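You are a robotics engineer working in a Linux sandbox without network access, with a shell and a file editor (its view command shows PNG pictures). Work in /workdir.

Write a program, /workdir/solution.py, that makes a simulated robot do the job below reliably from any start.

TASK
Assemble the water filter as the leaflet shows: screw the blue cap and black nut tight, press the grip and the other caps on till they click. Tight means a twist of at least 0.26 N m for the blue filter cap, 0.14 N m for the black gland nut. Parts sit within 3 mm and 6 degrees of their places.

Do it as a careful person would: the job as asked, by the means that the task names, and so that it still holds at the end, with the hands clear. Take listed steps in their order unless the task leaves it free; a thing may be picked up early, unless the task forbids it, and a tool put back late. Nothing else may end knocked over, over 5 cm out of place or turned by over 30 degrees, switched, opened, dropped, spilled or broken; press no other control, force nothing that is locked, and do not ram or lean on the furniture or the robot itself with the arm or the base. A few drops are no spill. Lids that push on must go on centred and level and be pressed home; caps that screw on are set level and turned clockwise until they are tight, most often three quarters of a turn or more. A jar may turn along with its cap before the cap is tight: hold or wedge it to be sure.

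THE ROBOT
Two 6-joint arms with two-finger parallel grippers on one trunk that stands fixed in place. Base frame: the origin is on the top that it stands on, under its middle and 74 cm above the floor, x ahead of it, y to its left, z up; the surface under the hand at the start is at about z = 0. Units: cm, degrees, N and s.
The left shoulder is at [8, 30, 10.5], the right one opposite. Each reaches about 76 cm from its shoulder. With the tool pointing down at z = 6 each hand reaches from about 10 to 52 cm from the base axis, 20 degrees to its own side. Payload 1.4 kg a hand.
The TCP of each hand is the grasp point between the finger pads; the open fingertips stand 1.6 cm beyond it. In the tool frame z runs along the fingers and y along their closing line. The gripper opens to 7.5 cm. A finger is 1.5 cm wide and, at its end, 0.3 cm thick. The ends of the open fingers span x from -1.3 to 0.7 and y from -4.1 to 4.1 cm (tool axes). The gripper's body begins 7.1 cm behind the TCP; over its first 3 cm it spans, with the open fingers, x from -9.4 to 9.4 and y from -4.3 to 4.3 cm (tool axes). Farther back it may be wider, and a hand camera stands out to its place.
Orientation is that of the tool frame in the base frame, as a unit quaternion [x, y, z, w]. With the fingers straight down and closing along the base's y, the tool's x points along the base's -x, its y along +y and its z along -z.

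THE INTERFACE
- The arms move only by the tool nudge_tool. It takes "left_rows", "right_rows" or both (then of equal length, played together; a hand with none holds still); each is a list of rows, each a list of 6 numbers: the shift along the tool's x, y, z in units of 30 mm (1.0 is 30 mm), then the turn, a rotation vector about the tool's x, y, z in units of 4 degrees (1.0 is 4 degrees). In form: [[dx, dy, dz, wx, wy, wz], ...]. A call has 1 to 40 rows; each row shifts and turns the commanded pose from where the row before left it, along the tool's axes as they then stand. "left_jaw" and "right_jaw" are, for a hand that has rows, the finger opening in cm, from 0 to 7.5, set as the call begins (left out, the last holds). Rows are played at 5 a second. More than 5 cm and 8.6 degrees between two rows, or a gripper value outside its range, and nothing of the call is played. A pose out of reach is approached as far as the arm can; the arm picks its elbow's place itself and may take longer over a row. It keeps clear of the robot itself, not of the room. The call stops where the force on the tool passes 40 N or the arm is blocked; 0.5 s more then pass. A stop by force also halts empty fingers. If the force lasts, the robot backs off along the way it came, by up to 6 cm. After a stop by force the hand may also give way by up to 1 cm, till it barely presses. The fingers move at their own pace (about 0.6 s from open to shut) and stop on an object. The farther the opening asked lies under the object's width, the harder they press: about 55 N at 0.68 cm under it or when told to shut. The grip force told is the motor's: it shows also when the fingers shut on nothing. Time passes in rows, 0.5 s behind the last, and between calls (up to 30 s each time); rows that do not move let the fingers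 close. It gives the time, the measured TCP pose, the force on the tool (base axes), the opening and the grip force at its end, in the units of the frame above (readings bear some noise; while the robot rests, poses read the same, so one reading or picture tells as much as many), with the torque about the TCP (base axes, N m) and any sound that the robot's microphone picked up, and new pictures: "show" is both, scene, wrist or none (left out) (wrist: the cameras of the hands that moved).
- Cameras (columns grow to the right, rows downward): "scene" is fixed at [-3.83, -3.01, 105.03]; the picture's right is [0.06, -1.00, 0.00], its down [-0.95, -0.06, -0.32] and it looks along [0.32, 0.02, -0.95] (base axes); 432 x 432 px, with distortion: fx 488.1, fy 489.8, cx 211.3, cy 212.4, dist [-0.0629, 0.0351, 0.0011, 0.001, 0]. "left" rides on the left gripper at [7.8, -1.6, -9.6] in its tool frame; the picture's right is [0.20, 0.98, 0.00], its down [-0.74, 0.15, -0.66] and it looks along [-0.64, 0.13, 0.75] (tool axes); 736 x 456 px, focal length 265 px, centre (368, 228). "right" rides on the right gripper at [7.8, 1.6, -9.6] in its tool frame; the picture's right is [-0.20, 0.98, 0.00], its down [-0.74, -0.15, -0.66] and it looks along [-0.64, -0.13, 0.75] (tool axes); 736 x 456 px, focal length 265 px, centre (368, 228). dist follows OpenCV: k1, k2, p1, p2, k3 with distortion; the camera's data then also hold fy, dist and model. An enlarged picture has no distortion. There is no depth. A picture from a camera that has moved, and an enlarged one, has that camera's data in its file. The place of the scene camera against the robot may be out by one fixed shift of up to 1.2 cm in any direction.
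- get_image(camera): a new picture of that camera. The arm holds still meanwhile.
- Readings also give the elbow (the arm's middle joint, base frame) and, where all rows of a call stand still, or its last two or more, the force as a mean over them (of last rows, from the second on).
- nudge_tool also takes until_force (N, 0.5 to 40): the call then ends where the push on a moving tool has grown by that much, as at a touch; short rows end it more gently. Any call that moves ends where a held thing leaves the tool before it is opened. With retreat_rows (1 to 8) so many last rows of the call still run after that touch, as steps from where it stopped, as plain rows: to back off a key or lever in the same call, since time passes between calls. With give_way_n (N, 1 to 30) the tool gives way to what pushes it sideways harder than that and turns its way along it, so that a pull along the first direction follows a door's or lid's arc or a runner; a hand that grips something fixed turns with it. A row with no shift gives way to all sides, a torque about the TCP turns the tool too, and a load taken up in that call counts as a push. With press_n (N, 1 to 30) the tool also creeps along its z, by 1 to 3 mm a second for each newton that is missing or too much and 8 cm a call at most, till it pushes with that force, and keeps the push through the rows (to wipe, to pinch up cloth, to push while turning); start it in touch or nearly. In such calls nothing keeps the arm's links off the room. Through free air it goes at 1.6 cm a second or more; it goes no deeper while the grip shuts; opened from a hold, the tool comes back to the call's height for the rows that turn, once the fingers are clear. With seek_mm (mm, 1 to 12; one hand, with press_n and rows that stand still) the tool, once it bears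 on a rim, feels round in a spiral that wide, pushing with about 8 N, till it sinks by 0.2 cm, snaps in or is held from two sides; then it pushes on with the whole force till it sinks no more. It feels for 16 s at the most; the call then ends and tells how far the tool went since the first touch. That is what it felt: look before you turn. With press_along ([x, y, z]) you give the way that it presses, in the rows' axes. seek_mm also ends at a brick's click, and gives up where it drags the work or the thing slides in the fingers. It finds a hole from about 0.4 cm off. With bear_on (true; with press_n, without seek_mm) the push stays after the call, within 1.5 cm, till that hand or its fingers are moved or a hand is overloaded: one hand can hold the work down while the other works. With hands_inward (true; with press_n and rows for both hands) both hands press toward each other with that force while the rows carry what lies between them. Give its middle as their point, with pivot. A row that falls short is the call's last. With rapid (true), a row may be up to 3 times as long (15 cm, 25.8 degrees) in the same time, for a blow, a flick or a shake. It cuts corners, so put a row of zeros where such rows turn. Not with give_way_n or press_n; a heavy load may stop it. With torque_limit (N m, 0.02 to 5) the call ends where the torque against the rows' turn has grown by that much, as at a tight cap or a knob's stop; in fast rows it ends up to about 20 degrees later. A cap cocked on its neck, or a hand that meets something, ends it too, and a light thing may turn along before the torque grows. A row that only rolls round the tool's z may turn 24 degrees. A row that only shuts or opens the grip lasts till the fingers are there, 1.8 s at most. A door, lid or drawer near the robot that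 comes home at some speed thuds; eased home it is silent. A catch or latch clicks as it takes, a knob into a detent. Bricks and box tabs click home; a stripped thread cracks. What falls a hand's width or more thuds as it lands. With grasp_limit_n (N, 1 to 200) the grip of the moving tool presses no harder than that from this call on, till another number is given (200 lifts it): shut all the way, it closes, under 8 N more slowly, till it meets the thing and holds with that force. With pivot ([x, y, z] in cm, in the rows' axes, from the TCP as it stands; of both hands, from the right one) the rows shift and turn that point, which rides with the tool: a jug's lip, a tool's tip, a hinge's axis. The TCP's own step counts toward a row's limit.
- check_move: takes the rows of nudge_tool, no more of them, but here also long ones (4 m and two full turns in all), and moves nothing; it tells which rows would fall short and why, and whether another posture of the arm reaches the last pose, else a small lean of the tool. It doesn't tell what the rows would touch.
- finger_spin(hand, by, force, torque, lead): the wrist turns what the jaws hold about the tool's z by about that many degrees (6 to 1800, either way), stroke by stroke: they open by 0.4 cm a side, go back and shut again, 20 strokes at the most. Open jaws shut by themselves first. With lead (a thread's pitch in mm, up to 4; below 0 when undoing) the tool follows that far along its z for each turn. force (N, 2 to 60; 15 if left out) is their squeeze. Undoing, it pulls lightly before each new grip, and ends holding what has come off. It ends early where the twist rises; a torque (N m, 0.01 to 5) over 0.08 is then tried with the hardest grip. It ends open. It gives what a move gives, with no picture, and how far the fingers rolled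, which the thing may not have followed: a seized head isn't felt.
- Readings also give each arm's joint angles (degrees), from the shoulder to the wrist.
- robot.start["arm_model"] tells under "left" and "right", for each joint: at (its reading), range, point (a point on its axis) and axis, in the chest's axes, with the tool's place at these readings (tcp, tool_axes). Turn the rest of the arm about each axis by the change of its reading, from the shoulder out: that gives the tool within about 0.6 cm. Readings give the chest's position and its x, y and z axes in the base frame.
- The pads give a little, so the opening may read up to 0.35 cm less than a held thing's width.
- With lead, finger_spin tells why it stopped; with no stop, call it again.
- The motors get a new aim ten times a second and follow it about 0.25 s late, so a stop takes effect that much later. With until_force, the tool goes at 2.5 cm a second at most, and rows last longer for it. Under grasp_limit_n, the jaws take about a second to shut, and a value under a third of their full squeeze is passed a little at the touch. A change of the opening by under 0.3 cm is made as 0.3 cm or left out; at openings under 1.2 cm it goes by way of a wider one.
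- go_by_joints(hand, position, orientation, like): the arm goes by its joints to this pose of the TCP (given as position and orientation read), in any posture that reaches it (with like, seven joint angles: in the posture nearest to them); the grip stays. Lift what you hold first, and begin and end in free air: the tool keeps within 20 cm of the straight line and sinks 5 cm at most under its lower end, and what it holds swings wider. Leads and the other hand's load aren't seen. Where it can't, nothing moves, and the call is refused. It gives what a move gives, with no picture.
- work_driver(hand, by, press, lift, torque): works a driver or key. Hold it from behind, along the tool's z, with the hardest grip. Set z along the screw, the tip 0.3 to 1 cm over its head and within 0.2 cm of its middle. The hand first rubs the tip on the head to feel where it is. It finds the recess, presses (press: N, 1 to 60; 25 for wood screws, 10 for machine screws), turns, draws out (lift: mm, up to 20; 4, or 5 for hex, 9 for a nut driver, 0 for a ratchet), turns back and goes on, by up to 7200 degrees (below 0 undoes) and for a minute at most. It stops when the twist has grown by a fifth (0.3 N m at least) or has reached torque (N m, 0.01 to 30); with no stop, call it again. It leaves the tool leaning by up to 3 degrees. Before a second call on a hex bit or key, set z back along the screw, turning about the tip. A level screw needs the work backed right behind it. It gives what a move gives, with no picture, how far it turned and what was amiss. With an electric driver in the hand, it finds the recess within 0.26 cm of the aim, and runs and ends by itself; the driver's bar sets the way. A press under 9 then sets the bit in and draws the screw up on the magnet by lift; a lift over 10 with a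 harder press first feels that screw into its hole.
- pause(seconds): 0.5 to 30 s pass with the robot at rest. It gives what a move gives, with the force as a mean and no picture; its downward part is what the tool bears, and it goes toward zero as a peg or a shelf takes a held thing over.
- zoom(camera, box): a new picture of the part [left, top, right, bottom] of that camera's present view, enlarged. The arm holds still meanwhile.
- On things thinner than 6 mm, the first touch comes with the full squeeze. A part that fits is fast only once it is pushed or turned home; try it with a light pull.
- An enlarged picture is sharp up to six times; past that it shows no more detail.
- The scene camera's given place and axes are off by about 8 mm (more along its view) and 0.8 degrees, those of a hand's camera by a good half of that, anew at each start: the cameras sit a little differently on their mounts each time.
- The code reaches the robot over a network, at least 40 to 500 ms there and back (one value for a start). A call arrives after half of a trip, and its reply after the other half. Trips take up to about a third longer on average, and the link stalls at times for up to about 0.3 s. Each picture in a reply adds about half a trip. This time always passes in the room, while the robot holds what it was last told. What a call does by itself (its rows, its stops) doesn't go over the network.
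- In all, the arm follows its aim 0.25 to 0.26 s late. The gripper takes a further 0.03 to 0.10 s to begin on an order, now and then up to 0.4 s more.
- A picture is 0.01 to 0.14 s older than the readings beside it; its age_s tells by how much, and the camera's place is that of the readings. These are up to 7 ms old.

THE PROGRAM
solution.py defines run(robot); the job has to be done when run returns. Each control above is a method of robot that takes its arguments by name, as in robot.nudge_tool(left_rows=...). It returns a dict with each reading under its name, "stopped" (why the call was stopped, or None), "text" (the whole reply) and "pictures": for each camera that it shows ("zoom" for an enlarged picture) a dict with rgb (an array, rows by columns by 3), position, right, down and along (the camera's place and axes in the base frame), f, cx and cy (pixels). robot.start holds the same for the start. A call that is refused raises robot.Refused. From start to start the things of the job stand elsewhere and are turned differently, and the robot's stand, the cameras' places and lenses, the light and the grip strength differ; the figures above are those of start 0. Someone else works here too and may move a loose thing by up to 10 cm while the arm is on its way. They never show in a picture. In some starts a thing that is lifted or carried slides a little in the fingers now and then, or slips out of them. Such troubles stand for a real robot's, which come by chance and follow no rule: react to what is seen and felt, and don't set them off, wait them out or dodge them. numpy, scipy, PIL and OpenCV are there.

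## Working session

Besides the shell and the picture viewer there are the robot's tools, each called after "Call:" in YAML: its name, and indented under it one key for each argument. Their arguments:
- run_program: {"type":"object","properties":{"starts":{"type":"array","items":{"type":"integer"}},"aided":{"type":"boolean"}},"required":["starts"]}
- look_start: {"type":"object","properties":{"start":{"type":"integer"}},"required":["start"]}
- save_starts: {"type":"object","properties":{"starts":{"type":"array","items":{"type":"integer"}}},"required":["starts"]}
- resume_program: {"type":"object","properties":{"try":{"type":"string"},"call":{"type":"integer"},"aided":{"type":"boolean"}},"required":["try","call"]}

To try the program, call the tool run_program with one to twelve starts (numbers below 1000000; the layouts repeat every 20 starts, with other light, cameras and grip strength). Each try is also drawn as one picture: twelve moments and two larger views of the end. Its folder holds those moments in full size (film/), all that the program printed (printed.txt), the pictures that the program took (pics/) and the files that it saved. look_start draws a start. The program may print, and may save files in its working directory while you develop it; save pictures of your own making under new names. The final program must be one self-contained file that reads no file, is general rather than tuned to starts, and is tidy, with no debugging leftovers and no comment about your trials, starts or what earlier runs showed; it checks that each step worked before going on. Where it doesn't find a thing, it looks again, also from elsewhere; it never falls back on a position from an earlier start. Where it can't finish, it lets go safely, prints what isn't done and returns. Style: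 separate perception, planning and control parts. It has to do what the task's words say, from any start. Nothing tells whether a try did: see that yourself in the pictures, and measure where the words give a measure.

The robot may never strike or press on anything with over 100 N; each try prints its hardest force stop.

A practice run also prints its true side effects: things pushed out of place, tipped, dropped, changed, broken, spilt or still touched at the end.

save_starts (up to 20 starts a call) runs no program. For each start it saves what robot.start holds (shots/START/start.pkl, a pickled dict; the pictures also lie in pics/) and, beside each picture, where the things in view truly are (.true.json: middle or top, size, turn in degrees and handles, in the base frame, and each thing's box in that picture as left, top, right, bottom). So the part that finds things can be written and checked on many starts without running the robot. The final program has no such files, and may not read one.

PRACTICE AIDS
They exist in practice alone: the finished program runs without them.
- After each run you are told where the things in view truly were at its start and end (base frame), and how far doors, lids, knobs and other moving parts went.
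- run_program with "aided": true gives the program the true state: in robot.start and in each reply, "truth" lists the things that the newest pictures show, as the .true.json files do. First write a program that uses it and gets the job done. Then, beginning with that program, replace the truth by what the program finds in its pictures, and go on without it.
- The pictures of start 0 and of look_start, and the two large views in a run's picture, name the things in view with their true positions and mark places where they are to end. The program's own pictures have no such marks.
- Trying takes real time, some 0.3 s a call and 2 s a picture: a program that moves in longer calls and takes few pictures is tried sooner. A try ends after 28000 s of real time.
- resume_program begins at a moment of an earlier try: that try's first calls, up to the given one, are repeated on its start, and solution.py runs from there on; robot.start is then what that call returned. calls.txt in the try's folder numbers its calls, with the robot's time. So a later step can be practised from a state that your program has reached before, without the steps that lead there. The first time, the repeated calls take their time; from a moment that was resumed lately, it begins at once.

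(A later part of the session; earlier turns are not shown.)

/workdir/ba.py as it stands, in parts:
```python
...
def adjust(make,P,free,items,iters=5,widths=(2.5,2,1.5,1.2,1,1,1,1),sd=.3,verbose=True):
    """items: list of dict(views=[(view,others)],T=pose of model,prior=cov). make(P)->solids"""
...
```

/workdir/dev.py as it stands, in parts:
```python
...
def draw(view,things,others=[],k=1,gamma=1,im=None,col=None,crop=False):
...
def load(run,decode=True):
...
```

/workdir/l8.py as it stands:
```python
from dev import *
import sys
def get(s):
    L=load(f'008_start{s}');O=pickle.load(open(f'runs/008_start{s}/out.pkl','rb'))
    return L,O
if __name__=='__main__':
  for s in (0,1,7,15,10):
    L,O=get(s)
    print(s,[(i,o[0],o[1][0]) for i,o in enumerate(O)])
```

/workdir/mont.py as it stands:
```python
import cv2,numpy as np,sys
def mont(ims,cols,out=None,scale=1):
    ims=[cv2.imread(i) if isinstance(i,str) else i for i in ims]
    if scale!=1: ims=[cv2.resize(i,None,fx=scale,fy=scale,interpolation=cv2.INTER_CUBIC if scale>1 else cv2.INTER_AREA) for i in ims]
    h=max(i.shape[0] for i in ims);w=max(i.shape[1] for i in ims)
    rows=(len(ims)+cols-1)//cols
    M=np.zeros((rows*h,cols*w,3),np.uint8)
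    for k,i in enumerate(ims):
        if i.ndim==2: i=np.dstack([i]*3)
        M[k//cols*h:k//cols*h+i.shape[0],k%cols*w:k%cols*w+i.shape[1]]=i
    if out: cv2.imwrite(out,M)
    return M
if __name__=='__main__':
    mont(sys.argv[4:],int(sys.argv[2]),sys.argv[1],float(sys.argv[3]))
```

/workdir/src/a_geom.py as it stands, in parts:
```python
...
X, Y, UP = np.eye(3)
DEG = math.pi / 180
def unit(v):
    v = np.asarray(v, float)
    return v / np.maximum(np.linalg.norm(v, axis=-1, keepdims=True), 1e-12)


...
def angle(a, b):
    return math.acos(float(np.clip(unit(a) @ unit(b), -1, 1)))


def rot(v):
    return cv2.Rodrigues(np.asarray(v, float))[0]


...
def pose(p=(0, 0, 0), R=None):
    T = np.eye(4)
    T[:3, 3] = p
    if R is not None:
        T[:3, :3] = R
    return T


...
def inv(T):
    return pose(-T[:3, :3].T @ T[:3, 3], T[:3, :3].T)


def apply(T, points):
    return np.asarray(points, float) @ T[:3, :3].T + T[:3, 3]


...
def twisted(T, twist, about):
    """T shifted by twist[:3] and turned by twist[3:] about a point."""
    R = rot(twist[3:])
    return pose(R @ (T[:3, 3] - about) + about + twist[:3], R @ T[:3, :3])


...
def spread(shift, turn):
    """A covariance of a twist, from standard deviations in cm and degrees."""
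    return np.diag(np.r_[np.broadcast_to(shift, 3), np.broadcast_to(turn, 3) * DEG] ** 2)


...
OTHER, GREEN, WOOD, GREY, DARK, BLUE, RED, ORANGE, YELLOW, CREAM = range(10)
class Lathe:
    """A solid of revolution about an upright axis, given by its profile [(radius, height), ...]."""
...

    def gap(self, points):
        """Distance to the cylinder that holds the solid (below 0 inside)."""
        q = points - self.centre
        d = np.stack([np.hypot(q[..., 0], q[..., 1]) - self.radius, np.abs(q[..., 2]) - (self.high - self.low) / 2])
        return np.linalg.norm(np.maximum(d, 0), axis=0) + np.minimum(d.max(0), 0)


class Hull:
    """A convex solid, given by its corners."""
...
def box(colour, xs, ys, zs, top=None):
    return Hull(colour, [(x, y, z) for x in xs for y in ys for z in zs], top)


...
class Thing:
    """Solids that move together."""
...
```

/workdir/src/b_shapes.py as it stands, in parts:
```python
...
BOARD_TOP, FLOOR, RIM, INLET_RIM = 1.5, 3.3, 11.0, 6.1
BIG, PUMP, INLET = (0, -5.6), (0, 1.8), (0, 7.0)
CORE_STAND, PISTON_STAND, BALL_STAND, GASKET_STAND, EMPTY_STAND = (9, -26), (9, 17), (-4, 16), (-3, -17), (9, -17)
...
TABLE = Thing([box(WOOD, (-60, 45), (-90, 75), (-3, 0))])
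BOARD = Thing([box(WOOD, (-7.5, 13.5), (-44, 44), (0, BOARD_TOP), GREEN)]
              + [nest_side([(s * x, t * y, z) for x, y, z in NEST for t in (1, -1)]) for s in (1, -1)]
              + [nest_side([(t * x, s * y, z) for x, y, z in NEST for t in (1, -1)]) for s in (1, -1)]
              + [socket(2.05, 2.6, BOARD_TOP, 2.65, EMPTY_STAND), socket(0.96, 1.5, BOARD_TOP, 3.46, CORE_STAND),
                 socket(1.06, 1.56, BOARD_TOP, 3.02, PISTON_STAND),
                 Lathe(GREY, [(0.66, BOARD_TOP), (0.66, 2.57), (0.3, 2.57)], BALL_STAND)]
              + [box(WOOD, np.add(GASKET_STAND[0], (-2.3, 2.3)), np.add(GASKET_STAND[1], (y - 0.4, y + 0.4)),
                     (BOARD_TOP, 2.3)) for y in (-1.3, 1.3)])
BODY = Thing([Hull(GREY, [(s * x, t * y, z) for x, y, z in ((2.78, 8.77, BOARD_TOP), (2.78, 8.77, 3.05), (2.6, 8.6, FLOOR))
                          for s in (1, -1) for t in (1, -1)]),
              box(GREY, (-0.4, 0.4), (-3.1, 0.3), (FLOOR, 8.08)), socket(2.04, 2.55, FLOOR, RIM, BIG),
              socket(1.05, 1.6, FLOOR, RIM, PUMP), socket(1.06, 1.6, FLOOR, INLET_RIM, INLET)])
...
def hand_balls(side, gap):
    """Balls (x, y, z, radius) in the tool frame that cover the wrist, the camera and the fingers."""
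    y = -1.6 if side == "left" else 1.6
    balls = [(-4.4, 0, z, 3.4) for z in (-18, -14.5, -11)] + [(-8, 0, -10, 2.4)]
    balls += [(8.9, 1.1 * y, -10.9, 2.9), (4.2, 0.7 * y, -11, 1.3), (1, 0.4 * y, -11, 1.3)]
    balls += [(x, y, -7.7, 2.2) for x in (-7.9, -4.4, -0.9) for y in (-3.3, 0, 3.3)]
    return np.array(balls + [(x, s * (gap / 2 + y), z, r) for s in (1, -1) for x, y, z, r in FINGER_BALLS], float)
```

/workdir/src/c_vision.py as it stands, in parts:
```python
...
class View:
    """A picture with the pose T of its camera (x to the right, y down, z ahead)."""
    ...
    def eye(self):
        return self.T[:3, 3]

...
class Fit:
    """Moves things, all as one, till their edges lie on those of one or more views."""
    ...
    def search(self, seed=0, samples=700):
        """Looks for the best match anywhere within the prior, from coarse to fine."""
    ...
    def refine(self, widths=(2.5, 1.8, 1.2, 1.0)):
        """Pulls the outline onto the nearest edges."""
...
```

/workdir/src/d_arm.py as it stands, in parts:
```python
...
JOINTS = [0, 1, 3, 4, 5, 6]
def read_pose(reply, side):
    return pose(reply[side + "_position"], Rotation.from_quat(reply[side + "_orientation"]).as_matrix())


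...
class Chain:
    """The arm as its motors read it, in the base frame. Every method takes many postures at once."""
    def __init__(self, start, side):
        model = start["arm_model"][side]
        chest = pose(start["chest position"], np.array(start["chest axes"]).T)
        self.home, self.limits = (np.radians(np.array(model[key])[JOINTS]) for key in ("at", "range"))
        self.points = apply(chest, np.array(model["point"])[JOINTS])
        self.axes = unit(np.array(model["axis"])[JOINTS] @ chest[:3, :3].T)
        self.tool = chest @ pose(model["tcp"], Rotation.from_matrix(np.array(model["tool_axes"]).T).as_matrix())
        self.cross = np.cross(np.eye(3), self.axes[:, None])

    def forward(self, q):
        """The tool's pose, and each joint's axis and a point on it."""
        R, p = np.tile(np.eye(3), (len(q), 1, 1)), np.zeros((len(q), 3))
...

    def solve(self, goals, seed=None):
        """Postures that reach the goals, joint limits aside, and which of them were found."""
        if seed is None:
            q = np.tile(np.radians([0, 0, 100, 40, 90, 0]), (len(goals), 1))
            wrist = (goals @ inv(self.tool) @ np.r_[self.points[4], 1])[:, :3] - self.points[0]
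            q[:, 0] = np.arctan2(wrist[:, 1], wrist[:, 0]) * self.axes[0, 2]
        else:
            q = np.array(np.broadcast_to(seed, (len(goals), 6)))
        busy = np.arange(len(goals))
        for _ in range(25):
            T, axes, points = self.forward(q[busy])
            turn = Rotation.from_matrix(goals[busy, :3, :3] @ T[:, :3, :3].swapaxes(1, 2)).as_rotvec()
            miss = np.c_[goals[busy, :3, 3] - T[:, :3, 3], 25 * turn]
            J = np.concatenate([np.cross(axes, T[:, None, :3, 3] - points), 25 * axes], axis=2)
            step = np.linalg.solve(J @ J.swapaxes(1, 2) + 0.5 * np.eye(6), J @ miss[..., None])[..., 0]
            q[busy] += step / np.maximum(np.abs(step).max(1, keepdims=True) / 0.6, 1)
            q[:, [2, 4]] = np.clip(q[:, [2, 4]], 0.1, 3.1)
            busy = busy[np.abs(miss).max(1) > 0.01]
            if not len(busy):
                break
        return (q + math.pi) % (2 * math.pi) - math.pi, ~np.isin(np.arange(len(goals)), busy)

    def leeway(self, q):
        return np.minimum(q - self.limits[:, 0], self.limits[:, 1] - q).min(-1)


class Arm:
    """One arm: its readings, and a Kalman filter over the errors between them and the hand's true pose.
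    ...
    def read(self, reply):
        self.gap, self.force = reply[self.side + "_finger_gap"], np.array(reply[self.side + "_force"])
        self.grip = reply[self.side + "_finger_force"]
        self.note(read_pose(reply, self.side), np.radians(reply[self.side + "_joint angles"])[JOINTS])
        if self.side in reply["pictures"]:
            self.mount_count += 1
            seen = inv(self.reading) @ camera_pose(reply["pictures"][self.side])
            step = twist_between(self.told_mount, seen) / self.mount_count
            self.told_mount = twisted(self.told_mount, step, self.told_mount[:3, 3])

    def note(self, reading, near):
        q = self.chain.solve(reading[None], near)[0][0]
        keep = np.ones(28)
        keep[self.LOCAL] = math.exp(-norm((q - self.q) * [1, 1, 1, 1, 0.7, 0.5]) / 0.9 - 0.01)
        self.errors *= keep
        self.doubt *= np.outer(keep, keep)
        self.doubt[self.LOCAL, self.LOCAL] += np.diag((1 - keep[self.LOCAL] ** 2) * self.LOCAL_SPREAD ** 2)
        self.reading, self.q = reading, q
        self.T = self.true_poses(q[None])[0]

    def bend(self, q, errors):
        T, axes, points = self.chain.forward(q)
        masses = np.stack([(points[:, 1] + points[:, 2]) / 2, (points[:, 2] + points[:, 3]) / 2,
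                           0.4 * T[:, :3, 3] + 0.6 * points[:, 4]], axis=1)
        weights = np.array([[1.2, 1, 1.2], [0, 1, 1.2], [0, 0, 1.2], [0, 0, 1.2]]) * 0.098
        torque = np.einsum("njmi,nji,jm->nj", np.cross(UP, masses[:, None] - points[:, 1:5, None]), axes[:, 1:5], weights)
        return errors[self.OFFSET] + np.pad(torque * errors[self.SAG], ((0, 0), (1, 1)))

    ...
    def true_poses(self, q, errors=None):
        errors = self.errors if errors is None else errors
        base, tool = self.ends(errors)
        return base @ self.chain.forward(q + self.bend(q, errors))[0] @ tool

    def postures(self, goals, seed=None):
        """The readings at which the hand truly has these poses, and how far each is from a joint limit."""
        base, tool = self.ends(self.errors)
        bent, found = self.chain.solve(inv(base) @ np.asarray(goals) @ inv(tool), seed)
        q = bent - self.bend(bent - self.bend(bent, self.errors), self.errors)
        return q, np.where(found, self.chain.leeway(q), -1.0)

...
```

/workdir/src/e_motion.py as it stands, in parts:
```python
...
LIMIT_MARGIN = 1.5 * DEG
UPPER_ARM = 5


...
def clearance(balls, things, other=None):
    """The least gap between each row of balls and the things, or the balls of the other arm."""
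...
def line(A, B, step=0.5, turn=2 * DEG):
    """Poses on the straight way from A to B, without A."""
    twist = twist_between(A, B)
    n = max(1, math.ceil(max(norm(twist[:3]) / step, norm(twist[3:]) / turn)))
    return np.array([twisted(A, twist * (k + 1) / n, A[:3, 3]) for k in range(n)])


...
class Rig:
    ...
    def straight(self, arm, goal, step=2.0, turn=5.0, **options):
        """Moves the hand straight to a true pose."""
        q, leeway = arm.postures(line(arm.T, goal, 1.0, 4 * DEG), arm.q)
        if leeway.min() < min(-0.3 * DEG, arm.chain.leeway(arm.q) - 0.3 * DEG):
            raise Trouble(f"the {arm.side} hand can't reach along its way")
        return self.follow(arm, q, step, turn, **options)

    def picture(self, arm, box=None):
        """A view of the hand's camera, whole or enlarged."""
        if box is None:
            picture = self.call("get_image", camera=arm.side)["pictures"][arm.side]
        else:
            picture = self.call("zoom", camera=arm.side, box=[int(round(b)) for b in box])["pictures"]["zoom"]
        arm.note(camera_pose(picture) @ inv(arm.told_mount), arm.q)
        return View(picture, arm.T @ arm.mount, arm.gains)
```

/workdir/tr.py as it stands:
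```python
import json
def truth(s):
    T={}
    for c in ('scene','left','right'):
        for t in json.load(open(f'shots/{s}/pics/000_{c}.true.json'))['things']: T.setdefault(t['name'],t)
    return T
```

View /workdir/v/a.png

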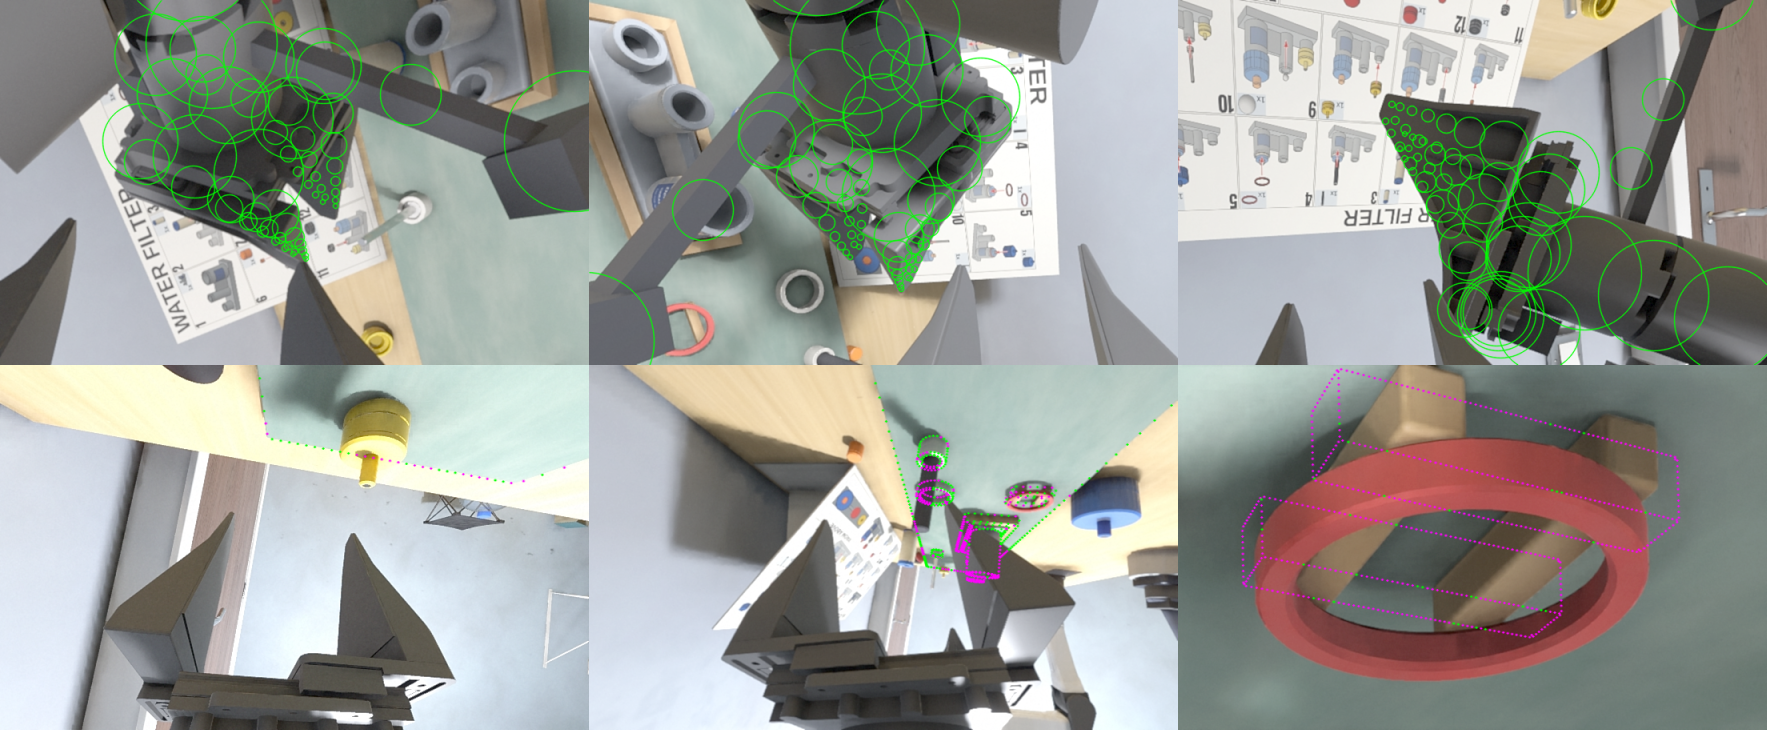

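```bash
cd /workdir; cat > fitrail.py <<'E'
from l8 import *
from ba import adjust
def view(L,o): return View(list(L[o[3]][2]['pictures'].values())[0],o[4])
G=Lathe(RED,[(2.03,2.3),(2.5,2.3),(2.5,2.87),(2.13,2.87),(2.03,2.77),(2.03,2.3)],(-3,-17))
def make(P): return [G]+[box(WOOD,(-3+s*P['a'],-3+s*P['b']),(-17-P['l'],-17+P['l']),(1.5,2.3)) for s in(1,-1)]
P=dict(a=.8,b=1.6,l=2.5);items=[]
for s in (0,1):
    L,O=get(s)
    for o in O:
        if 'gasket' in o[0]:
            v=view(L,o)
            f=Fit([Thing([G])],[(v,[TABLE])],[-3,-17,2.5],spread(.3,.4)).search().refine((4,3,2,1.5))
            items.append(dict(views=[(v,[TABLE])],T=f.T,prior=spread(.1,.5)))
P=adjust(make,P,list(P),items,iters=7,widths=(12,8,6,4,3,2,1.5,1.2),verbose=False,sd=.3)
mont([draw(I['views'][0][0],[Thing(make(P),I['T'])],[TABLE],gamma=.7) for I in items[:3]],3,'v/b.png',.7)
E
python fitrail.py; python - <<'E'
import sys;sys.path.insert(0,'/workdir')
import os;os.chdir('/workdir')
from tr import truth
import numpy as np
for s in range(20):
    T=truth(s);b=T['filter pump body']['centre']
    print(s,b[:2],' '.join(f"{n.split()[0][:4]}({T[n]['centre'][0]:.0f},{T[n]['centre'][1]:.0f},{T[n]['foot_top_z'][0]:.1f})" for n in ('cream ceramic cartridge','blue filter cap','orange dust cap','mesh strainer','yellow inlet cap','black gland nut','red palm grip') if n in T))
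print({k:v for k,v in truth(0)['red palm grip'].items()}); print(list(truth(0)))
E
```

```text
a=0.916 b=1.650 l=2.412
0 [33.8, -6.0] crea(49,-0,0.0) blue(23,-22,0.0) oran(53,-30,0.0) mesh(22,26,0.0) yell(40,34,1.5) blac(51,31,0.0) red(49,20,-0.3)
1 [33.8, -1.0] crea(38,-14,1.5) blue(21,-19,0.0) oran(47,-33,1.5) mesh(23,13,0.0) yell(29,35,1.5) blac(27,28,1.5) red(46,24,1.5)
2 [33.8, -11.0] crea(50,-14,0.0) blue(30,-41,1.5) oran(24,-44,0.0) mesh(45,21,1.5) yell(37,29,1.5) blac(22,2,0.0) red(25,23,-0.3)
3 [33.8, -1.0] crea(51,-12,-0.4) blue(24,-30,-0.4) oran(43,-40,1.5) mesh(35,33,1.5) yell(49,33,-0.4) blac(23,18,0.0) red(24,30,0.0)
4 [33.8, -11.0] crea(45,-17,1.5) blue(22,-41,0.0) oran(51,-37,0.0) mesh(44,19,1.5) yell(35,28,1.5) blac(25,-4,-0.2) red(46,32,1.5)
5 [33.8, -16.0] crea(46,-7,1.5) blue(22,-22,0.0) oran(32,-57,1.5) mesh(30,-3,1.5) yell(23,2,0.0) blac(46,25,1.5) red(52,10,0.0)
6 [33.8, -11.0] crea(50,-6,0.0) blue(21,-22,0.0) oran(48,-45,-0.2) mesh(30,30,1.5) yell(52,18,0.0) blac(25,2,-0.2) red(42,29,1.5)
7 [33.8, -1.0] crea(42,1,1.5) blue(20,-22,0.0) oran(48,-29,0.0) mesh(39,42,1.5) yell(54,35,-1.5) blac(32,38,1.5) red(45,41,1.5)
8 [28.8, -16.0] crea(39,-25,1.5) blue(16,-21,0.0) yell(42,11,1.5) blac(19,21,0.0) red(17,-6,0.0)
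9 [33.8, -1.0] crea(50,-16,0.0) blue(21,-22,0.0) oran(36,-40,1.5) mesh(36,36,1.5) yell(50,28,0.0) blac(21,22,0.0) red(27,8,1.5)
10 [28.8, -11.0] crea(41,-10,1.5) blue(18,-37,-0.2) oran(47,-41,0.0) mesh(29,13,1.5) yell(22,19,1.5) blac(40,32,1.5) red(41,12,1.5)
11 [33.8, -6.0] crea(44,2,1.5) blue(24,-11,-0.4) oran(48,-30,0.0) mesh(22,3,0.0) yell(32,44,-1.8) blac(45,32,1.5) red(46,18,1.5)
12 [33.8, -1.0] crea(43,10,1.5) blue(20,-12,0.0) oran(31,-38,1.5) mesh(52,30,0.0) yell(46,28,1.5) blac(22,15,0.0) red(47,37,1.5)
13 [33.8, -1.0] crea(38,-19,1.5) blue(20,-9,0.0) oran(41,-33,1.5) mesh(22,36,0.0) yell(39,40,1.5) blac(33,27,1.5) red(52,31,0.0)
14 [28.8, -6.0] crea(36,-5,1.5) blue(24,-34,1.5) oran(42,-36,1.5) mesh(17,18,0.0) yell(38,26,1.5) blac(27,15,1.5) red(34,36,1.5)
15 [33.8, -11.0] crea(40,-24,1.5) blue(16,-42,-2.3) oran(35,-35,1.5) mesh(29,31,1.5) yell(34,27,1.5) blac(52,14,0.0) red(44,31,1.5)
16 [33.8, -11.0] crea(38,-27,1.5) blue(28,-36,1.5) oran(30,-51,1.5) mesh(41,29,1.5) yell(49,12,0.0) blac(25,5,-0.2) red(25,24,-0.4)
17 [33.8, -11.0] crea(51,-16,-0.7) blue(24,-40,-0.1) oran(25,-46,0.0) mesh(51,26,0.0) yell(22,12,0.0) blac(32,21,1.5) red(44,32,1.5)
18 [33.8, -11.0] crea(43,-14,1.5) blue(24,-13,-0.5) oran(42,-40,1.5) mesh(31,9,1.5) yell(34,32,1.5) blac(48,14,-0.5) red(32,24,1.5)
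19 [33.8, -1.0] crea(50,10,0.0) blue(24,-26,-0.5) oran(31,-37,1.5) mesh(40,32,1.5) yell(31,20,1.5) blac(52,27,0.0) red(40,22,1.5)
{'name': 'red palm grip', 'centre': [48.6, 20.2, 2.0], 'size': [3.8, 3.8, 2.3], 'yaw': -18.0, 'tilt': 36, 'foot_top_z': [-0.3, 4.3], 'box': [120, 125, 136, 139]}
['cream ceramic cartridge', 'black carbon core', 'red gasket', 'mesh strainer', 'steel valve ball', 'pump piston', 'blue filter cap', 'orange dust cap', 'yellow inlet cap', 'black gland nut', 'red palm grip', 'filter pump body', 'water filter board', 'water filter leaflet']
```

View /workdir/v/b.png

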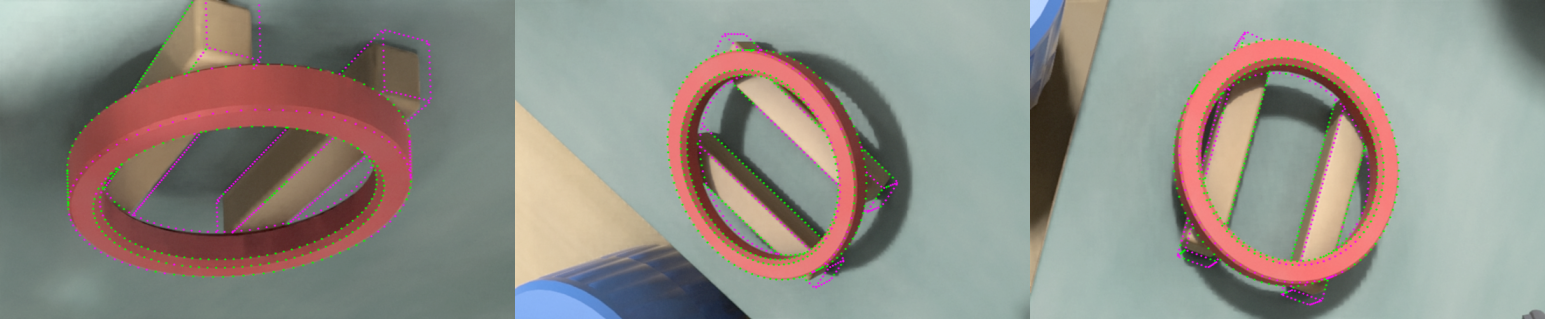

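```bash
cd /workdir; python - <<'E'
s=open('src/b_shapes.py').read()
s=s.replace('''              + [box(WOOD, np.add(GASKET_STAND[0], (-2.3, 2.3)), np.add(GASKET_STAND[1], (y - 0.4, y + 0.4)),
                     (BOARD_TOP, 2.3)) for y in (-1.3, 1.3)])''','''              + [box(WOOD, np.add(GASKET_STAND[0], xs), np.add(GASKET_STAND[1], (-2.25, 2.25)), (BOARD_TOP, 2.3))
                 for xs in ((-1.65, -0.9), (0.9, 1.65))])''')
s=s.replace("[(8.9, 1.1 * y, -10.9, 2.9), (4.2, 0.7 * y, -11, 1.3), (1, 0.4 * y, -11, 1.3)]","[(8.7, 1.1 * y, -10.7, 2.9), (4.4, 0.7 * y, -11.5, 1.4), (1.2, 0.4 * y, -11.8, 1.4)]")
open('src/b_shapes.py','w').write(s)
E
cat > t9.py <<'E'
from dev import *
from scipy.optimize import least_squares
for run in ('008_start0','008_start1'):
  L=load(run,False);st=L[0][2]
  for side in ('left','right'):
    ch=Chain(st,side);Ms=[];Q=[];Dn=[];M=np.eye(4);T0=read_pose(st,side)
    for n,kw,r in L[1:]:
        if n=='nudge_tool' and side+'_rows' in kw and isinstance(r,dict):
            seq=[M]
            for row in kw[side+'_rows']:
                M=M@pose(np.array(row[:3])*3,rot(np.array(row[3:])*4*DEG));seq.append(M)
            q=ch.solve(read_pose(r,side)[None],np.radians(r[side+'_joint angles'])[JOINTS])[0][0]
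            qq=ch.solve(T0@np.array([seq[0] if len(seq)<4 else seq[-4],seq[-1]]),q)[0]
            Ms.append(M);Q.append(q);Dn.append(qq[1]-qq[0])
            if r['stopped']: print('stop',r['stopped'])
    Ms,Q,Dn=map(np.array,(Ms,Q,Dn))
    T,axes,points=ch.forward(Q);a=Arm.__new__(Arm);a.chain=ch;e=np.zeros(28);e[6:10]=1;tau=a.bend(Q,e)
    big=np.abs(Dn)>1.5*DEG
    def res(p):
        qc=ch.solve(T0@twisted(np.eye(4),p[:6],np.zeros(3))@Ms,Q)[0]
        return ((qc-Q-p[6:12]*np.sign(Dn)-p[12:18]*tau-p[18:24])/DEG*big)
    r=least_squares(lambda p:np.r_[res(p).ravel(),p[12:18]*1,p[18:]*30],np.zeros(24),loss='soft_l1',f_scale=.1);p=r.x
    print(run,side,len(Q),'T0',p[:3],p[3:6]/DEG,'\n  band',p[6:12]/DEG,'sag/Nm',p[12:18]/DEG,'off',p[18:]/DEG,'\n  rms',np.sqrt((res(p)**2).sum(0)/big.sum(0)),'meantau',tau.mean(0))
    print('  cmd0',(T0@twisted(np.eye(4),p[:6],np.zeros(3)))[:3,3])
E
python t9.py
```

```text
008_start0 left 31 T0 [ 0.1  -0.02 -0.13] [-0.12  0.05  0.04] 
  band [ 0.08 -0.05  0.08  0.29  0.34  0.39] sag/Nm [-0.    0.05 -0.05  0.15 -0.07  0.  ] off [-0.   -0.35 -0.16  0.28 -0.02 -0.01] 
  rms [0.13 0.19 0.35 0.33 0.15 0.18] meantau [0.   6.38 4.54 0.44 0.16 0.  ]
  cmd0 [39.72 29.71 13.74]
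008_start0 right 25 T0 [-0.06  0.01  0.05] [ 0.06  0.16 -0.01] 
  band [0.04 0.12 0.13 0.32 0.32 0.34] sag/Nm [-0.    0.02 -0.03 -0.08 -0.06  0.  ] off [-0.    0.07  0.13 -0.01 -0.01  0.01] 
  rms [0.11 0.22 0.29 0.25 0.08 0.19] meantau [0.   5.88 4.47 0.43 0.08 0.  ]
  cmd0 [ 39.95 -29.74  13.03]
008_start1 left 31 T0 [-0.04 -0.01 -0.06] [-0.02  0.    0.04] 
  band [0.01 0.22 0.13 0.1  0.33 0.32] sag/Nm [-0.   -0.03 -0.06 -0.28 -0.16  0.  ] off [ 0.    0.18  0.06  0.33 -0.01 -0.03] 
  rms [0.1  0.14 0.33 0.86 0.11 0.23] meantau [0.   5.67 4.28 0.21 0.2  0.  ]
  cmd0 [40.   29.7  11.15]
008_start1 right 25 T0 [ 0.05 -0.04  0.14] [0.03 0.07 0.08] 
  band [0.03 0.11 0.06 0.25 0.26 0.26] sag/Nm [ 0.   -0.04  0.06  0.03 -0.29 -0.  ] off [-0.    0.18  0.01 -0.27  0.04  0.1 ] 
  rms [0.15 0.22 0.26 0.33 0.12 0.18] meantau [0.   5.26 4.57 0.49 0.2  0.  ]
  cmd0 [ 39.72 -29.77  12.95]
```

```bash
cd /workdir; cat >> src/b_shapes.py <<'E'


def peg(radius, low, high, bevel):
    return [(0, low), (radius - bevel, low), (radius, low + bevel), (radius, high - bevel), (radius - bevel, high), (0, high)]


def spout(colour, radius, low, high):
    return Lathe([colour, colour, colour, GREY],
                 [(radius, low), (radius, high - 0.13), (radius - 0.13, high), (0.27, high), (0, high)])


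class Part:
    """A part of the filter. Its own frame has the origin at its foot and z along its axis.

    It is gripped `grip_at` above its foot. Its foot comes in from the side at the height `over`, meets what takes it at
    `entry` and ends at `seat`. `onto` is the earlier part that takes it, if the body doesn't."""

    def __init__(self, name, colour, solids, grip_at, site, over, entry, seat, finish="slide", onto=None, stand=None,
                 squeeze=200, twist=None):
        self.name, self.colour, self.solids, self.grip_at = name, colour, solids, grip_at
        self.site, self.over, self.entry, self.seat, self.finish, self.onto = site, over, entry, seat, finish, onto
        self.squeeze, self.twist = squeeze, twist
        self.height, self.radius = max(s.high for s in solids), max(s.radius for s in solids)
        self.width = 2 * max(s.radius for s in solids if s.low <= grip_at <= s.high)
        self.T = None if stand is None else pose(stand)
        self.in_stand = stand is not None
        self.in_hand = None
        self.done = False
        self.balls = np.vstack([solid.balls() for solid in solids])
        self.corners = np.vstack([solid.balls(0.0)[:, :3] for solid in solids])

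    def thing(self, T=None):
        return Thing(self.solids, self.T if T is None else T)

    def middle(self, T=None):
        return apply(self.T if T is None else T, UP * self.height / 2)

    def balls_in_hand(self):
        return np.c_[apply(self.in_hand, self.balls[:, :3]), self.balls[:, 3]]


def leaflet_parts():
    """The parts in the leaflet's order."""
    cartridge = Part("cartridge", BLUE, [Lathe(
        [BLUE, BLUE, BLUE, CREAM, BLUE, BLUE, BLUE, BLUE, CREAM],
        [(0.94, 0), (1.86, 0), (1.97, 0.11), (1.97, 0.68), (1.97, 8.27), (1.97, 9.1), (1.06, 9.1), (0.94, 8.98), (0.94, 8.27),
         (0.94, 0)])], 7.6, BIG, RIM, RIM, FLOOR)
    core = Part("carbon core", DARK, [Lathe(DARK, peg(0.885, 0, 9.7, 0.12))], 8.1, BIG, 12.4, 12.4, FLOOR, onto=cartridge,
                stand=(*CORE_STAND, BOARD_TOP))
    gasket = Part("gasket", RED, [Lathe(RED, [(2.03, 0), (2.5, 0), (2.5, 0.57), (2.13, 0.57), (2.03, 0.47), (2.03, 0)])],
                  0.3, BIG, 13.0, 12.4, RIM, onto=cartridge, stand=(*GASKET_STAND, 2.3), squeeze=8)
    blue = Part("blue cap", BLUE, [
        Lathe(BLUE, [(0, 3.6), (2.04, 3.6), (2.04, 1.6), (2.6, 1.6), (2.6, 0.1), (2.7, 0), (2.89, 0), (2.89, 3.96),
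                     (2.69, 4.16), (0.59, 4.16)]), spout(BLUE, 0.59, 4.16, 6.17)],
        2.4, BIG, 13.0, 11.6, 10.0, "screw", twist=0.26)
    orange = Part("orange cap", ORANGE, [Lathe(ORANGE, [(0, 1.55), (0.65, 1.55), (0.65, 0.1), (0.75, 0), (0.99, 0),
                                                        (0.99, 1.74), (0.84, 1.89), (0, 1.89)])],
                  0.9, BIG, 16.2, 16.17, 14.65, "click", onto=blue)
    strainer = Part("strainer", GREY, [Lathe([GREY, OTHER, OTHER, GREY, GREY], peg(1.0, 0, 3.8, 0.12))], 2.6, INLET,
                    INLET_RIM, INLET_RIM, FLOOR)
    yellow = Part("yellow cap", YELLOW, [
        Lathe(YELLOW, [(0, 1.87), (1.1, 1.87), (1.1, 0.89), (1.65, 0.89), (1.65, 0.1), (1.75, 0), (1.95, 0), (1.95, 2.15),
                       (1.8, 2.3), (0.48, 2.3)]), spout(YELLOW, 0.48, 2.3, 4.1)],
        1.2, INLET, 7.1, INLET_RIM, 5.2, "click")
    ball = Part("valve ball", GREY, [Lathe(OTHER, [(round(0.7 * math.sin(a), 4), 0.7 - 0.7 * math.cos(a))
                                                   for a in np.linspace(0, math.pi, 11)])],
                0.55, PUMP, RIM, RIM, FLOOR, stand=(*BALL_STAND, 2.4))
    piston = Part("piston", GREY, [Lathe(GREY, peg(1.0, 0, 1.22, 0.1)),
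                                   Lathe([OTHER, GREY, GREY], [(0.5, 1.22), (0.5, 11.08), (0.38, 11.2), (0, 11.2)])],
                  8.5, PUMP, RIM, RIM, FLOOR + 1.4, stand=(*PISTON_STAND, BOARD_TOP))
    nut = Part("black nut", DARK, [Lathe(DARK, [(0.55, 1.8), (0.55, 1.05), (1.66, 1.05), (1.66, 0), (1.91, 0), (1.91, 1.8),
                                                (0.55, 1.8)])],
               0.9, PUMP, 15.9, 14.85, 10.0, "screw", onto=piston, twist=0.14)
    grip = Part("red grip", RED, [Lathe(RED, [(0, 1.25), (0.55, 1.25), (0.55, 0), (1.91, 0), (1.91, 1.58), (1.55, 2.04),
                                              (0.78, 2.29), (0, 2.3)])],
                0.85, PUMP, 15.9, 15.9, 14.65, "click", onto=piston)
    return [cartridge, core, gasket, blue, orange, strainer, yellow, ball, piston, nut, grip]
E
python - <<'E'
s=open('src/a_geom.py').read()
s=s.replace('''    def gap(self, points):
        """Distance to the cylinder''','''    def balls(self, size=0.5):
        """Balls (x, y, z, radius) that line the cylinder that holds the solid."""
        r = self.radius - 0.7 * size
        a = np.linspace(0, 2 * math.pi, max(1, round(4 * r) + 4 * (r > 0.2)), endpoint=False)
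        levels = np.linspace(self.low + 0.7 * size, self.high - 0.7 * size, 2 + int((self.high - self.low) / 2.5))
        return np.array([(r * math.cos(b), r * math.sin(b), z, size) for z in levels for b in a])

    def gap(self, points):
        """Distance to the cylinder''')
open('src/a_geom.py','w').write(s)
E
cat > src/g_grasp.py <<'E'
from src.f_look import *  # DEV
# =====================================================================================================================
# PLANNING: grasps
# =====================================================================================================================

PAD = np.array([0, 0, 1.3])
SPINS = np.array([pose(R=rot(UP * a * DEG)) for a in range(0, 360, 10)])
HOVER, STANDOFF, JAW_ROOM, RELEASE_ROOM = 0.7, 4.0, 2.4, 1.0


def grasp(part, lean, height=None):
    """The part's pose in the tool frame, with the fingers leaning from its axis by so many degrees."""
    R = rot(Y * (math.pi + lean * DEG))
    return pose(PAD - R[:, 2] * (part.grip_at if height is None else height), R)


def backed_off(T, by):
    """Hand poses drawn back, half along the fingers and half upward."""
    T = np.array(T)
    T[..., :3, 3] += by * unit(UP - T[..., :3, 2])
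    return T


def raised(T, by):
    T = np.array(T)
    T[..., 2, 3] += by
    return T


def comfort(arm, ways, gap, things, least=0.12):
    """Rates ways (n x k poses of the hand) by joint leeway and free room; -inf where one isn't passable."""
    score, n = np.full(len(ways), -np.inf), np.arange(len(ways))
    q, leeway = arm.postures(ways[:, 0])
    room = np.full(len(ways), 9.0)
    for k in range(ways.shape[1]):
        if k:
            q, more = arm.postures(ways[n, k], q)
            leeway = np.minimum(leeway, more)
        n, q, leeway, room = (a[leeway > 2 * LIMIT_MARGIN] for a in (n, q, leeway, room))
        if not len(n):
            return score
        balls = arm.balls(q, gap, load=False)
        room = np.minimum(room, np.minimum(clearance(balls, things), clearance(balls[:, :FINGERS_FROM], things) - 0.5))
    score[n] = np.where(room > least, np.minimum(leeway / DEG, 15) / 10 + 1.5 * np.minimum(room, 1), -np.inf)
    return score


def release_height(part, in_hand):
    """How low the part's foot can go before the fingertips come down on what takes it."""
    if part.finish != "slide":
        return part.seat
    tips = apply(inv(in_hand), [(0.62, 0, 1.6), (-0.55, 0, 1.6)])[:, 2].min()
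    return max(part.seat, (RIM if part.height < 1 else part.entry) + 0.2 - tips)


def fitting_scores(arm, part, in_hand, things):
    """Rates each spin of the part about its axis for putting it in its place."""
    low = release_height(part, in_hand)
    levels = [low, (low + part.over) / 2, max(part.over, low) + HOVER + 0.8]
    ways = np.stack([pose((*part.site, z)) @ SPINS @ inv(in_hand) for z in levels], axis=1)
    ways = np.concatenate([ways, backed_off(ways[:, :1], 3.0)], axis=1)
    return comfort(arm, ways, part.width + RELEASE_ROOM, things, 0.05)


def picking_scores(arm, part, T, in_hand, things):
    """Rates each spin about the part's axis for taking it up from the pose T."""
    hands = T @ SPINS @ inv(in_hand)
    ways = np.stack([hands, backed_off(hands, 1.5), backed_off(hands, STANDOFF), raised(hands, 3.0)], axis=1)
    return comfort(arm, ways, min(part.width + JAW_ROOM, 7.5), things), hands


class Plan:
    def __init__(self, score, arm, in_hand, hand, rest=None):
        self.score, self.arm, self.in_hand, self.hand, self.rest = score, arm, in_hand, hand, rest


def direct_plan(arms, part, things):
    """The best grasp with which one hand can both take the part and put it in its place, or None."""
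    plans = []
    for arm in arms:
        for lean in range(-10, 66, 5):
            in_hand = grasp(part, lean)
            picks, hands = picking_scores(arm, part, part.T, in_hand, things)
            if picks.max() > -np.inf:
                score = picks.max() + fitting_scores(arm, part, in_hand, things).max() - abs(lean - 17) / 20
                plans.append(Plan(score, arm, in_hand, hands[picks.argmax()]))
    return max((plan for plan in plans if plan.score > -np.inf), key=lambda plan: plan.score, default=None)
E
python - <<'E'
s=open('src/e_motion.py').read()
s=s.replace("UPPER_ARM = 5\n","UPPER_ARM, FINGERS_FROM = 5, 28\n")
open('src/e_motion.py','w').write(s)
E
cat > t10.py <<'E'
from dev import *
from src.g_grasp import *
from tr import truth
import sys
for s in map(int,sys.argv[1:]):
    st=pickle.load(open(f'shots/{s}/start.pkl','rb'));TR=truth(s);b=TR['filter pump body']['centre'];W=pose([-b[0],-b[1],0])
    arms=[Arm(st,k) for k in('left','right')]
    for a in arms: a.work=W;a.read(st)
    P=leaflet_parts()
    for p in P:
        t=[t for n,t in TR.items() if p.name.split()[0 if 'cap' in p.name else -1] in n.split()]
        if p.T is None and t: c=apply(W,t[0]['centre']);p.T=pose([c[0],c[1],1.5 if -7.5<c[0]<13.5 else 0])
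    lf=apply(W,TR['water filter leaflet']['centre'])
    LEAF=Thing([Hull(OTHER,[(x,y,z) for x,z in((-9.6,0),(9.6,0),(3,26.5),(9.6,26.5)) for y in(-21,21)])],pose([lf[0],lf[1],0]))
    out=[];t0=time.time()
    for p in P:
        if p.T is None: continue
        pl=direct_plan(arms,p,[TABLE,BOARD,BODY,LEAF]+[o.thing() for o in P if o is not p and o.T is not None])
        out.append(p.name.split()[0 if 'cap' in p.name else -1][:4]+':'+('--' if pl is None else f"{pl.arm.side[0]}{math.atan2(-pl.in_hand[0,2],-pl.in_hand[2,2])/DEG:.0f}/{pl.score:.1f}"))
        p.T=pose([*p.site,p.seat])
    print(s,b[:2],' '.join(out),round(time.time()-t0,1))
E
export OMP_NUM_THREADS=1 OPENBLAS_NUM_THREADS=1; python t10.py 0 1 2 5 8 9 14 15
```

```text
0 [33.8, -6.0] cart:r25/4.5 core:r25/4.3 gask:r15/4.7 blue:r20/5.8 oran:r20/4.8 stra:l15/4.7 yell:l15/5.3 ball:r15/4.7 pist:l30/5.3 nut:l25/4.3 grip:l25/4.4 16.3
1 [33.8, -1.0] cart:r25/4.5 core:r25/4.2 gask:r15/4.7 blue:r20/5.8 oran:r20/4.7 stra:l15/4.7 yell:l15/5.3 ball:l20/4.6 pist:l25/5.4 nut:l25/4.3 grip:l25/4.6 17.5Traceback (most recent call last):
  File "/workdir/t10.py", line 13, in <module>
    lf=apply(W,TR['water filter leaflet']['centre'])
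               ~~^^^^^^^^^^^^^^^^^^^^^^^^
KeyError: 'water filter leaflet'
```

```bash
cd /workdir; python - <<'E'
from dev import *
np.set_printoptions(precision=3)
for s in (0,2):
  st=pickle.load(open(f'shots/{s}/start.pkl','rb'))
  for side in('left','right')[s//2:]:
    c=Chain(st,side);T,ax,pt=c.forward(np.zeros((1,6)))
    print(side,c.limits.T/DEG);print(np.c_[ax[0],pt[0]]);print(T[0])
E
```

```text
left [[-148.  -88.    2.  -88.    2. -118.]
 [ 173.  118.  175.   88.  178.  118.]]
[[ 0.     0.    -1.     6.02  29.99   6.39 ]
 [ 0.     1.     0.     8.02  29.988 10.48 ]
 [ 0.     1.     0.     8.016 29.986 36.884]
 [ 0.     1.    -0.     2.011 29.985 61.384]
 [-1.     0.     0.    -1.942 29.992 68.787]
 [ 0.     1.     0.     2.01  26.465 68.787]]
[[ 1.     0.    -0.     6.409]
 [-0.    -0.    -1.    13.358]
 [-0.     1.    -0.    68.784]
 [ 0.     0.     0.     1.   ]]
right [[-148.  -88.    2.  -88.    2. -118.]
 [ 173.  118.  175.   88.  178.  118.]]
[[  0.      0.      1.      6.02  -30.01    6.39 ]
 [ -0.      1.      0.      8.02  -30.008  10.48 ]
 [ -0.      1.     -0.      8.019 -30.005  36.887]
 [ -0.      1.     -0.      2.03  -30.01   61.388]
 [  1.      0.     -0.     -1.915 -30.007  68.782]
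 [ -0.      1.      0.      2.026 -26.47   68.782]]
[[  1.     -0.      0.      6.433]
 [ -0.      0.      1.    -13.376]
 [ -0.     -1.      0.     68.786]
 [  0.      0.      0.      1.   ]]
right [[-148.  -88.    2.  -88.    2. -118.]
 [ 173.  118.  175.   88.  178.  118.]]
[[  0.      0.      1.      5.98  -30.01    6.41 ]
 [ -0.      1.      0.      7.976 -30.01   10.5  ]
 [ -0.      1.     -0.      7.98  -30.002  36.908]
 [ -0.      1.     -0.      1.989 -30.008  61.405]
 [  1.      0.      0.     -1.964 -30.011  68.805]
 [ -0.      1.     -0.      1.985 -26.481  68.803]]
[[  1.     -0.     -0.      6.387]
 [  0.     -0.      1.    -13.388]
 [ -0.     -1.     -0.     68.8  ]
 [  0.      0.      0.      1.   ]]
```

```bash
cd /workdir; python - <<'E'
s=open('src/d_arm.py').read()
a=s.index("    def solve(self");b=s.index("    def leeway")
s=s[:a]+'''    def solve(self, goals):
        """The postures that reach the goals, joint limits aside, and which goals are within reach."""
        motion = goals @ inv(self.straight_tool)
        base, shoulder, elbow, hinge, wrist = self.straight_points
        place = motion[:, :3, :3] @ wrist + motion[:, :3, 3] - base
        yaw, sign = np.arctan2(place[:, 1], place[:, 0]), self.wrist_sign
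        R = Rotation.from_rotvec(-yaw[:, None] * UP).as_matrix() @ motion[:, :3, :3]
        pitch, bend = np.arctan2(sign * R[:, 0, 1], sign * R[:, 2, 1]), np.arccos(np.clip(R[:, 1, 1], -1, 1))
        roll = np.arctan2(sign * R[:, 1, 0], -sign * R[:, 1, 2])
        upper, fore, last, rise = (complex(v[2], v[0]) for v in (elbow - shoulder, hinge - elbow, wrist - hinge, shoulder - base))
        span = place[:, 2] + 1j * np.hypot(place[:, 0], place[:, 1]) - rise - last * np.exp(1j * pitch)
        cosine = (np.abs(span) ** 2 - abs(upper) ** 2 - abs(fore) ** 2) / (2 * abs(upper * fore))
        fold = np.arccos(np.clip(cosine, -1, 1)) - np.angle(fore / upper)
        lift = np.angle(span / (upper + fore * np.exp(1j * fold)))
        q = np.c_[yaw * np.sign(self.axes[0, 2]), lift, fold, pitch - lift - fold, bend, roll]
        T, axes, points = self.forward(q)
        turn = np.cross(T[:, :3, :3], goals[:, :3, :3], axis=1).sum(2) / 2
        J = np.concatenate([np.cross(axes, T[:, None, :3, 3] - points), 25 * axes], axis=2)
        miss = np.c_[goals[:, :3, 3] - T[:, :3, 3], 25 * turn]
        q += np.linalg.solve(J @ J.swapaxes(1, 2) + 0.5 * np.eye(6), J @ miss[..., None])[..., 0]
        return (q + math.pi) % (2 * math.pi) - math.pi, np.abs(cosine) < 0.97

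'''+s[b:]
s=s.replace('''        self.cross = np.cross(np.eye(3), self.axes[:, None])
''','''        self.cross = np.cross(np.eye(3), self.axes[:, None])
        (self.straight_tool,), (axes,), (points,) = self.forward(np.zeros((1, 6)))
        self.straight_points, self.wrist_sign = [*points[:4], np.r_[points[5, 0], points[4, 1:]]], np.sign(axes[4, 0])
''')
s=s.replace('self.note(read_pose(reply, self.side), np.radians(reply[self.side + "_joint angles"])[JOINTS])','self.note(read_pose(reply, self.side))')
s=s.replace("def note(self, reading, near):\n        q = self.chain.solve(reading[None], near)[0][0]","def note(self, reading):\n        q = self.chain.solve(reading[None])[0][0]")
s=s.replace("def postures(self, goals, seed=None):","def postures(self, goals):").replace("@ inv(tool), seed)","@ inv(tool))")
s=s.replace("q = bent - self.bend(bent - self.bend(bent, self.errors), self.errors)","q = bent - self.bend(bent - self.errors[self.OFFSET], self.errors)")
open('src/d_arm.py','w').write(s)
s=open('src/e_motion.py').read()
s=s.replace("line(arm.T, goal, 1.0, 4 * DEG), arm.q)","line(arm.T, goal, 1.0, 4 * DEG))").replace("inv(arm.told_mount), arm.q)","inv(arm.told_mount))")
open('src/e_motion.py','w').write(s)
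s=open('src/g_grasp.py').read()
s=s.replace("arm.postures(ways[n, k], q)","arm.postures(ways[n, k])")
open('src/g_grasp.py','w').write(s)
s=open('t10.py').read()
s=s.replace("lf=apply(W,TR['water filter leaflet']['centre'])","lf=apply(W,TR.get('water filter leaflet',{'centre':[64,-10,0]})['centre'])")
open('t10.py','w').write(s)
E
python - <<'E'
from dev import *
st=pickle.load(open(f'shots/3/start.pkl','rb'))
for side in('left','right'):
    c=Chain(st,side);q=np.random.default_rng(0).uniform(*c.limits.T,(2000,6));T=c.forward(q)[0]
    t=time.time();q2,ok=c.solve(T);print(time.time()-t)
    T2=c.forward(q2)[0];e=np.abs(T2-T).max((1,2));print(ok.mean(),np.percentile(e[ok],[50,90,99,100]),(np.abs(q2-q).max(1)<.02).mean())
    a=Arm(st,side);a.errors[:6]=.05;g=a.true_poses(q2[ok]);q3,l=a.postures(g);print(np.percentile(np.abs(a.true_poses(q3)-g).max((1,2))[l>0],[50,90,99])*1000)
E
export OMP_NUM_THREADS=1 OPENBLAS_NUM_THREADS=1; python -m cProfile -s tottime t10.py 2 5 8 9 14 15 | head -22
```

```text
0.011567831039428711
0.902 [0. 0. 0. 0.] 0.733
[ 3.42  8.83 14.12]
0.010999202728271484
0.902 [0. 0. 0. 0.] 0.7355
[ 3.43  8.82 14.11]
2 [33.8, -11.0] cart:r25/4.5 core:r25/4.3 gask:r15/4.7 blue:r20/5.8 oran:r20/4.8 stra:l15/4.7 yell:l15/5.3 ball:r15/4.6 pist:r25/5.6 nut:r20/4.6 grip:l30/4.2 9.3
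5 [33.8, -16.0] cart:r25/4.5 core:r25/4.3 gask:r15/4.7 blue:r20/5.8 oran:r20/4.8 stra:r15/4.7 yell:r15/5.3 ball:r15/4.6 pist:r25/5.6 nut:l35/3.7 grip:l35/4.0 13.5
8 [28.8, -16.0] cart:r25/4.5 core:r30/4.2 gask:r15/4.7 blue:r15/5.7 yell:l15/5.3 ball:r15/4.6 pist:r25/5.6 nut:l30/4.0 grip:r20/4.9 11.4
9 [33.8, -1.0] cart:r25/4.5 core:r25/4.2 gask:r15/4.7 blue:r20/5.8 oran:r20/4.7 stra:l15/4.7 yell:l15/5.3 ball:r20/4.6 pist:l25/5.4 nut:l25/4.3 grip:l25/4.6 9.3
14 [28.8, -6.0] cart:r25/4.5 core:r25/4.3 gask:r15/4.7 blue:r20/5.8 oran:r20/4.8 stra:r15/4.7 yell:l15/5.3 ball:r15/4.6 pist:r25/5.4 nut:r20/4.7 grip:l25/4.6 9.5
15 [33.8, -11.0] cart:r25/4.5 core:r25/4.3 gask:r15/4.7 blue:r20/5.8 oran:r20/4.8 stra:l15/4.7 yell:l15/5.3 ball:r15/4.7 pist:r25/5.6 nut:l30/4.0 grip:l30/4.3 9.5
         22657901 function calls (22642854 primitive calls) in 63.173 seconds

   Ordered by: internal time

   ncalls  tottime  percall  cumtime  percall filename:lineno(function)
  1465508   11.876    0.000   11.876    0.000 {method 'reduce' of 'numpy.ufunc' objects}
    18808   10.072    0.001   37.506    0.002 e_motion.py:14(clearance)
    39504    6.708    0.000    8.848    0.000 d_arm.py:33(forward)
   267848    3.671    0.000    3.747    0.000 a_geom.py:62(apply)
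   664401    3.619    0.000   12.949    0.000 _linalg.py:2623(norm)
    10330    1.947    0.000    7.986    0.001 d_arm.py:46(solve)
   705736    1.595    0.000    2.213    0.000 _twodim_base_impl.py:176(eye)
    29138    1.452    0.000    1.452    0.000 {built-in method numpy._core._multiarray_umath.c_einsum}
   294703    1.347    0.000    2.830    0.000 a_geom.py:58(inv)
    40406    1.121    0.000    2.997    0.000 numeric.py:1556(cross)
    96023    1.103    0.000    3.184    0.000 a_geom.py:204(gap)
```

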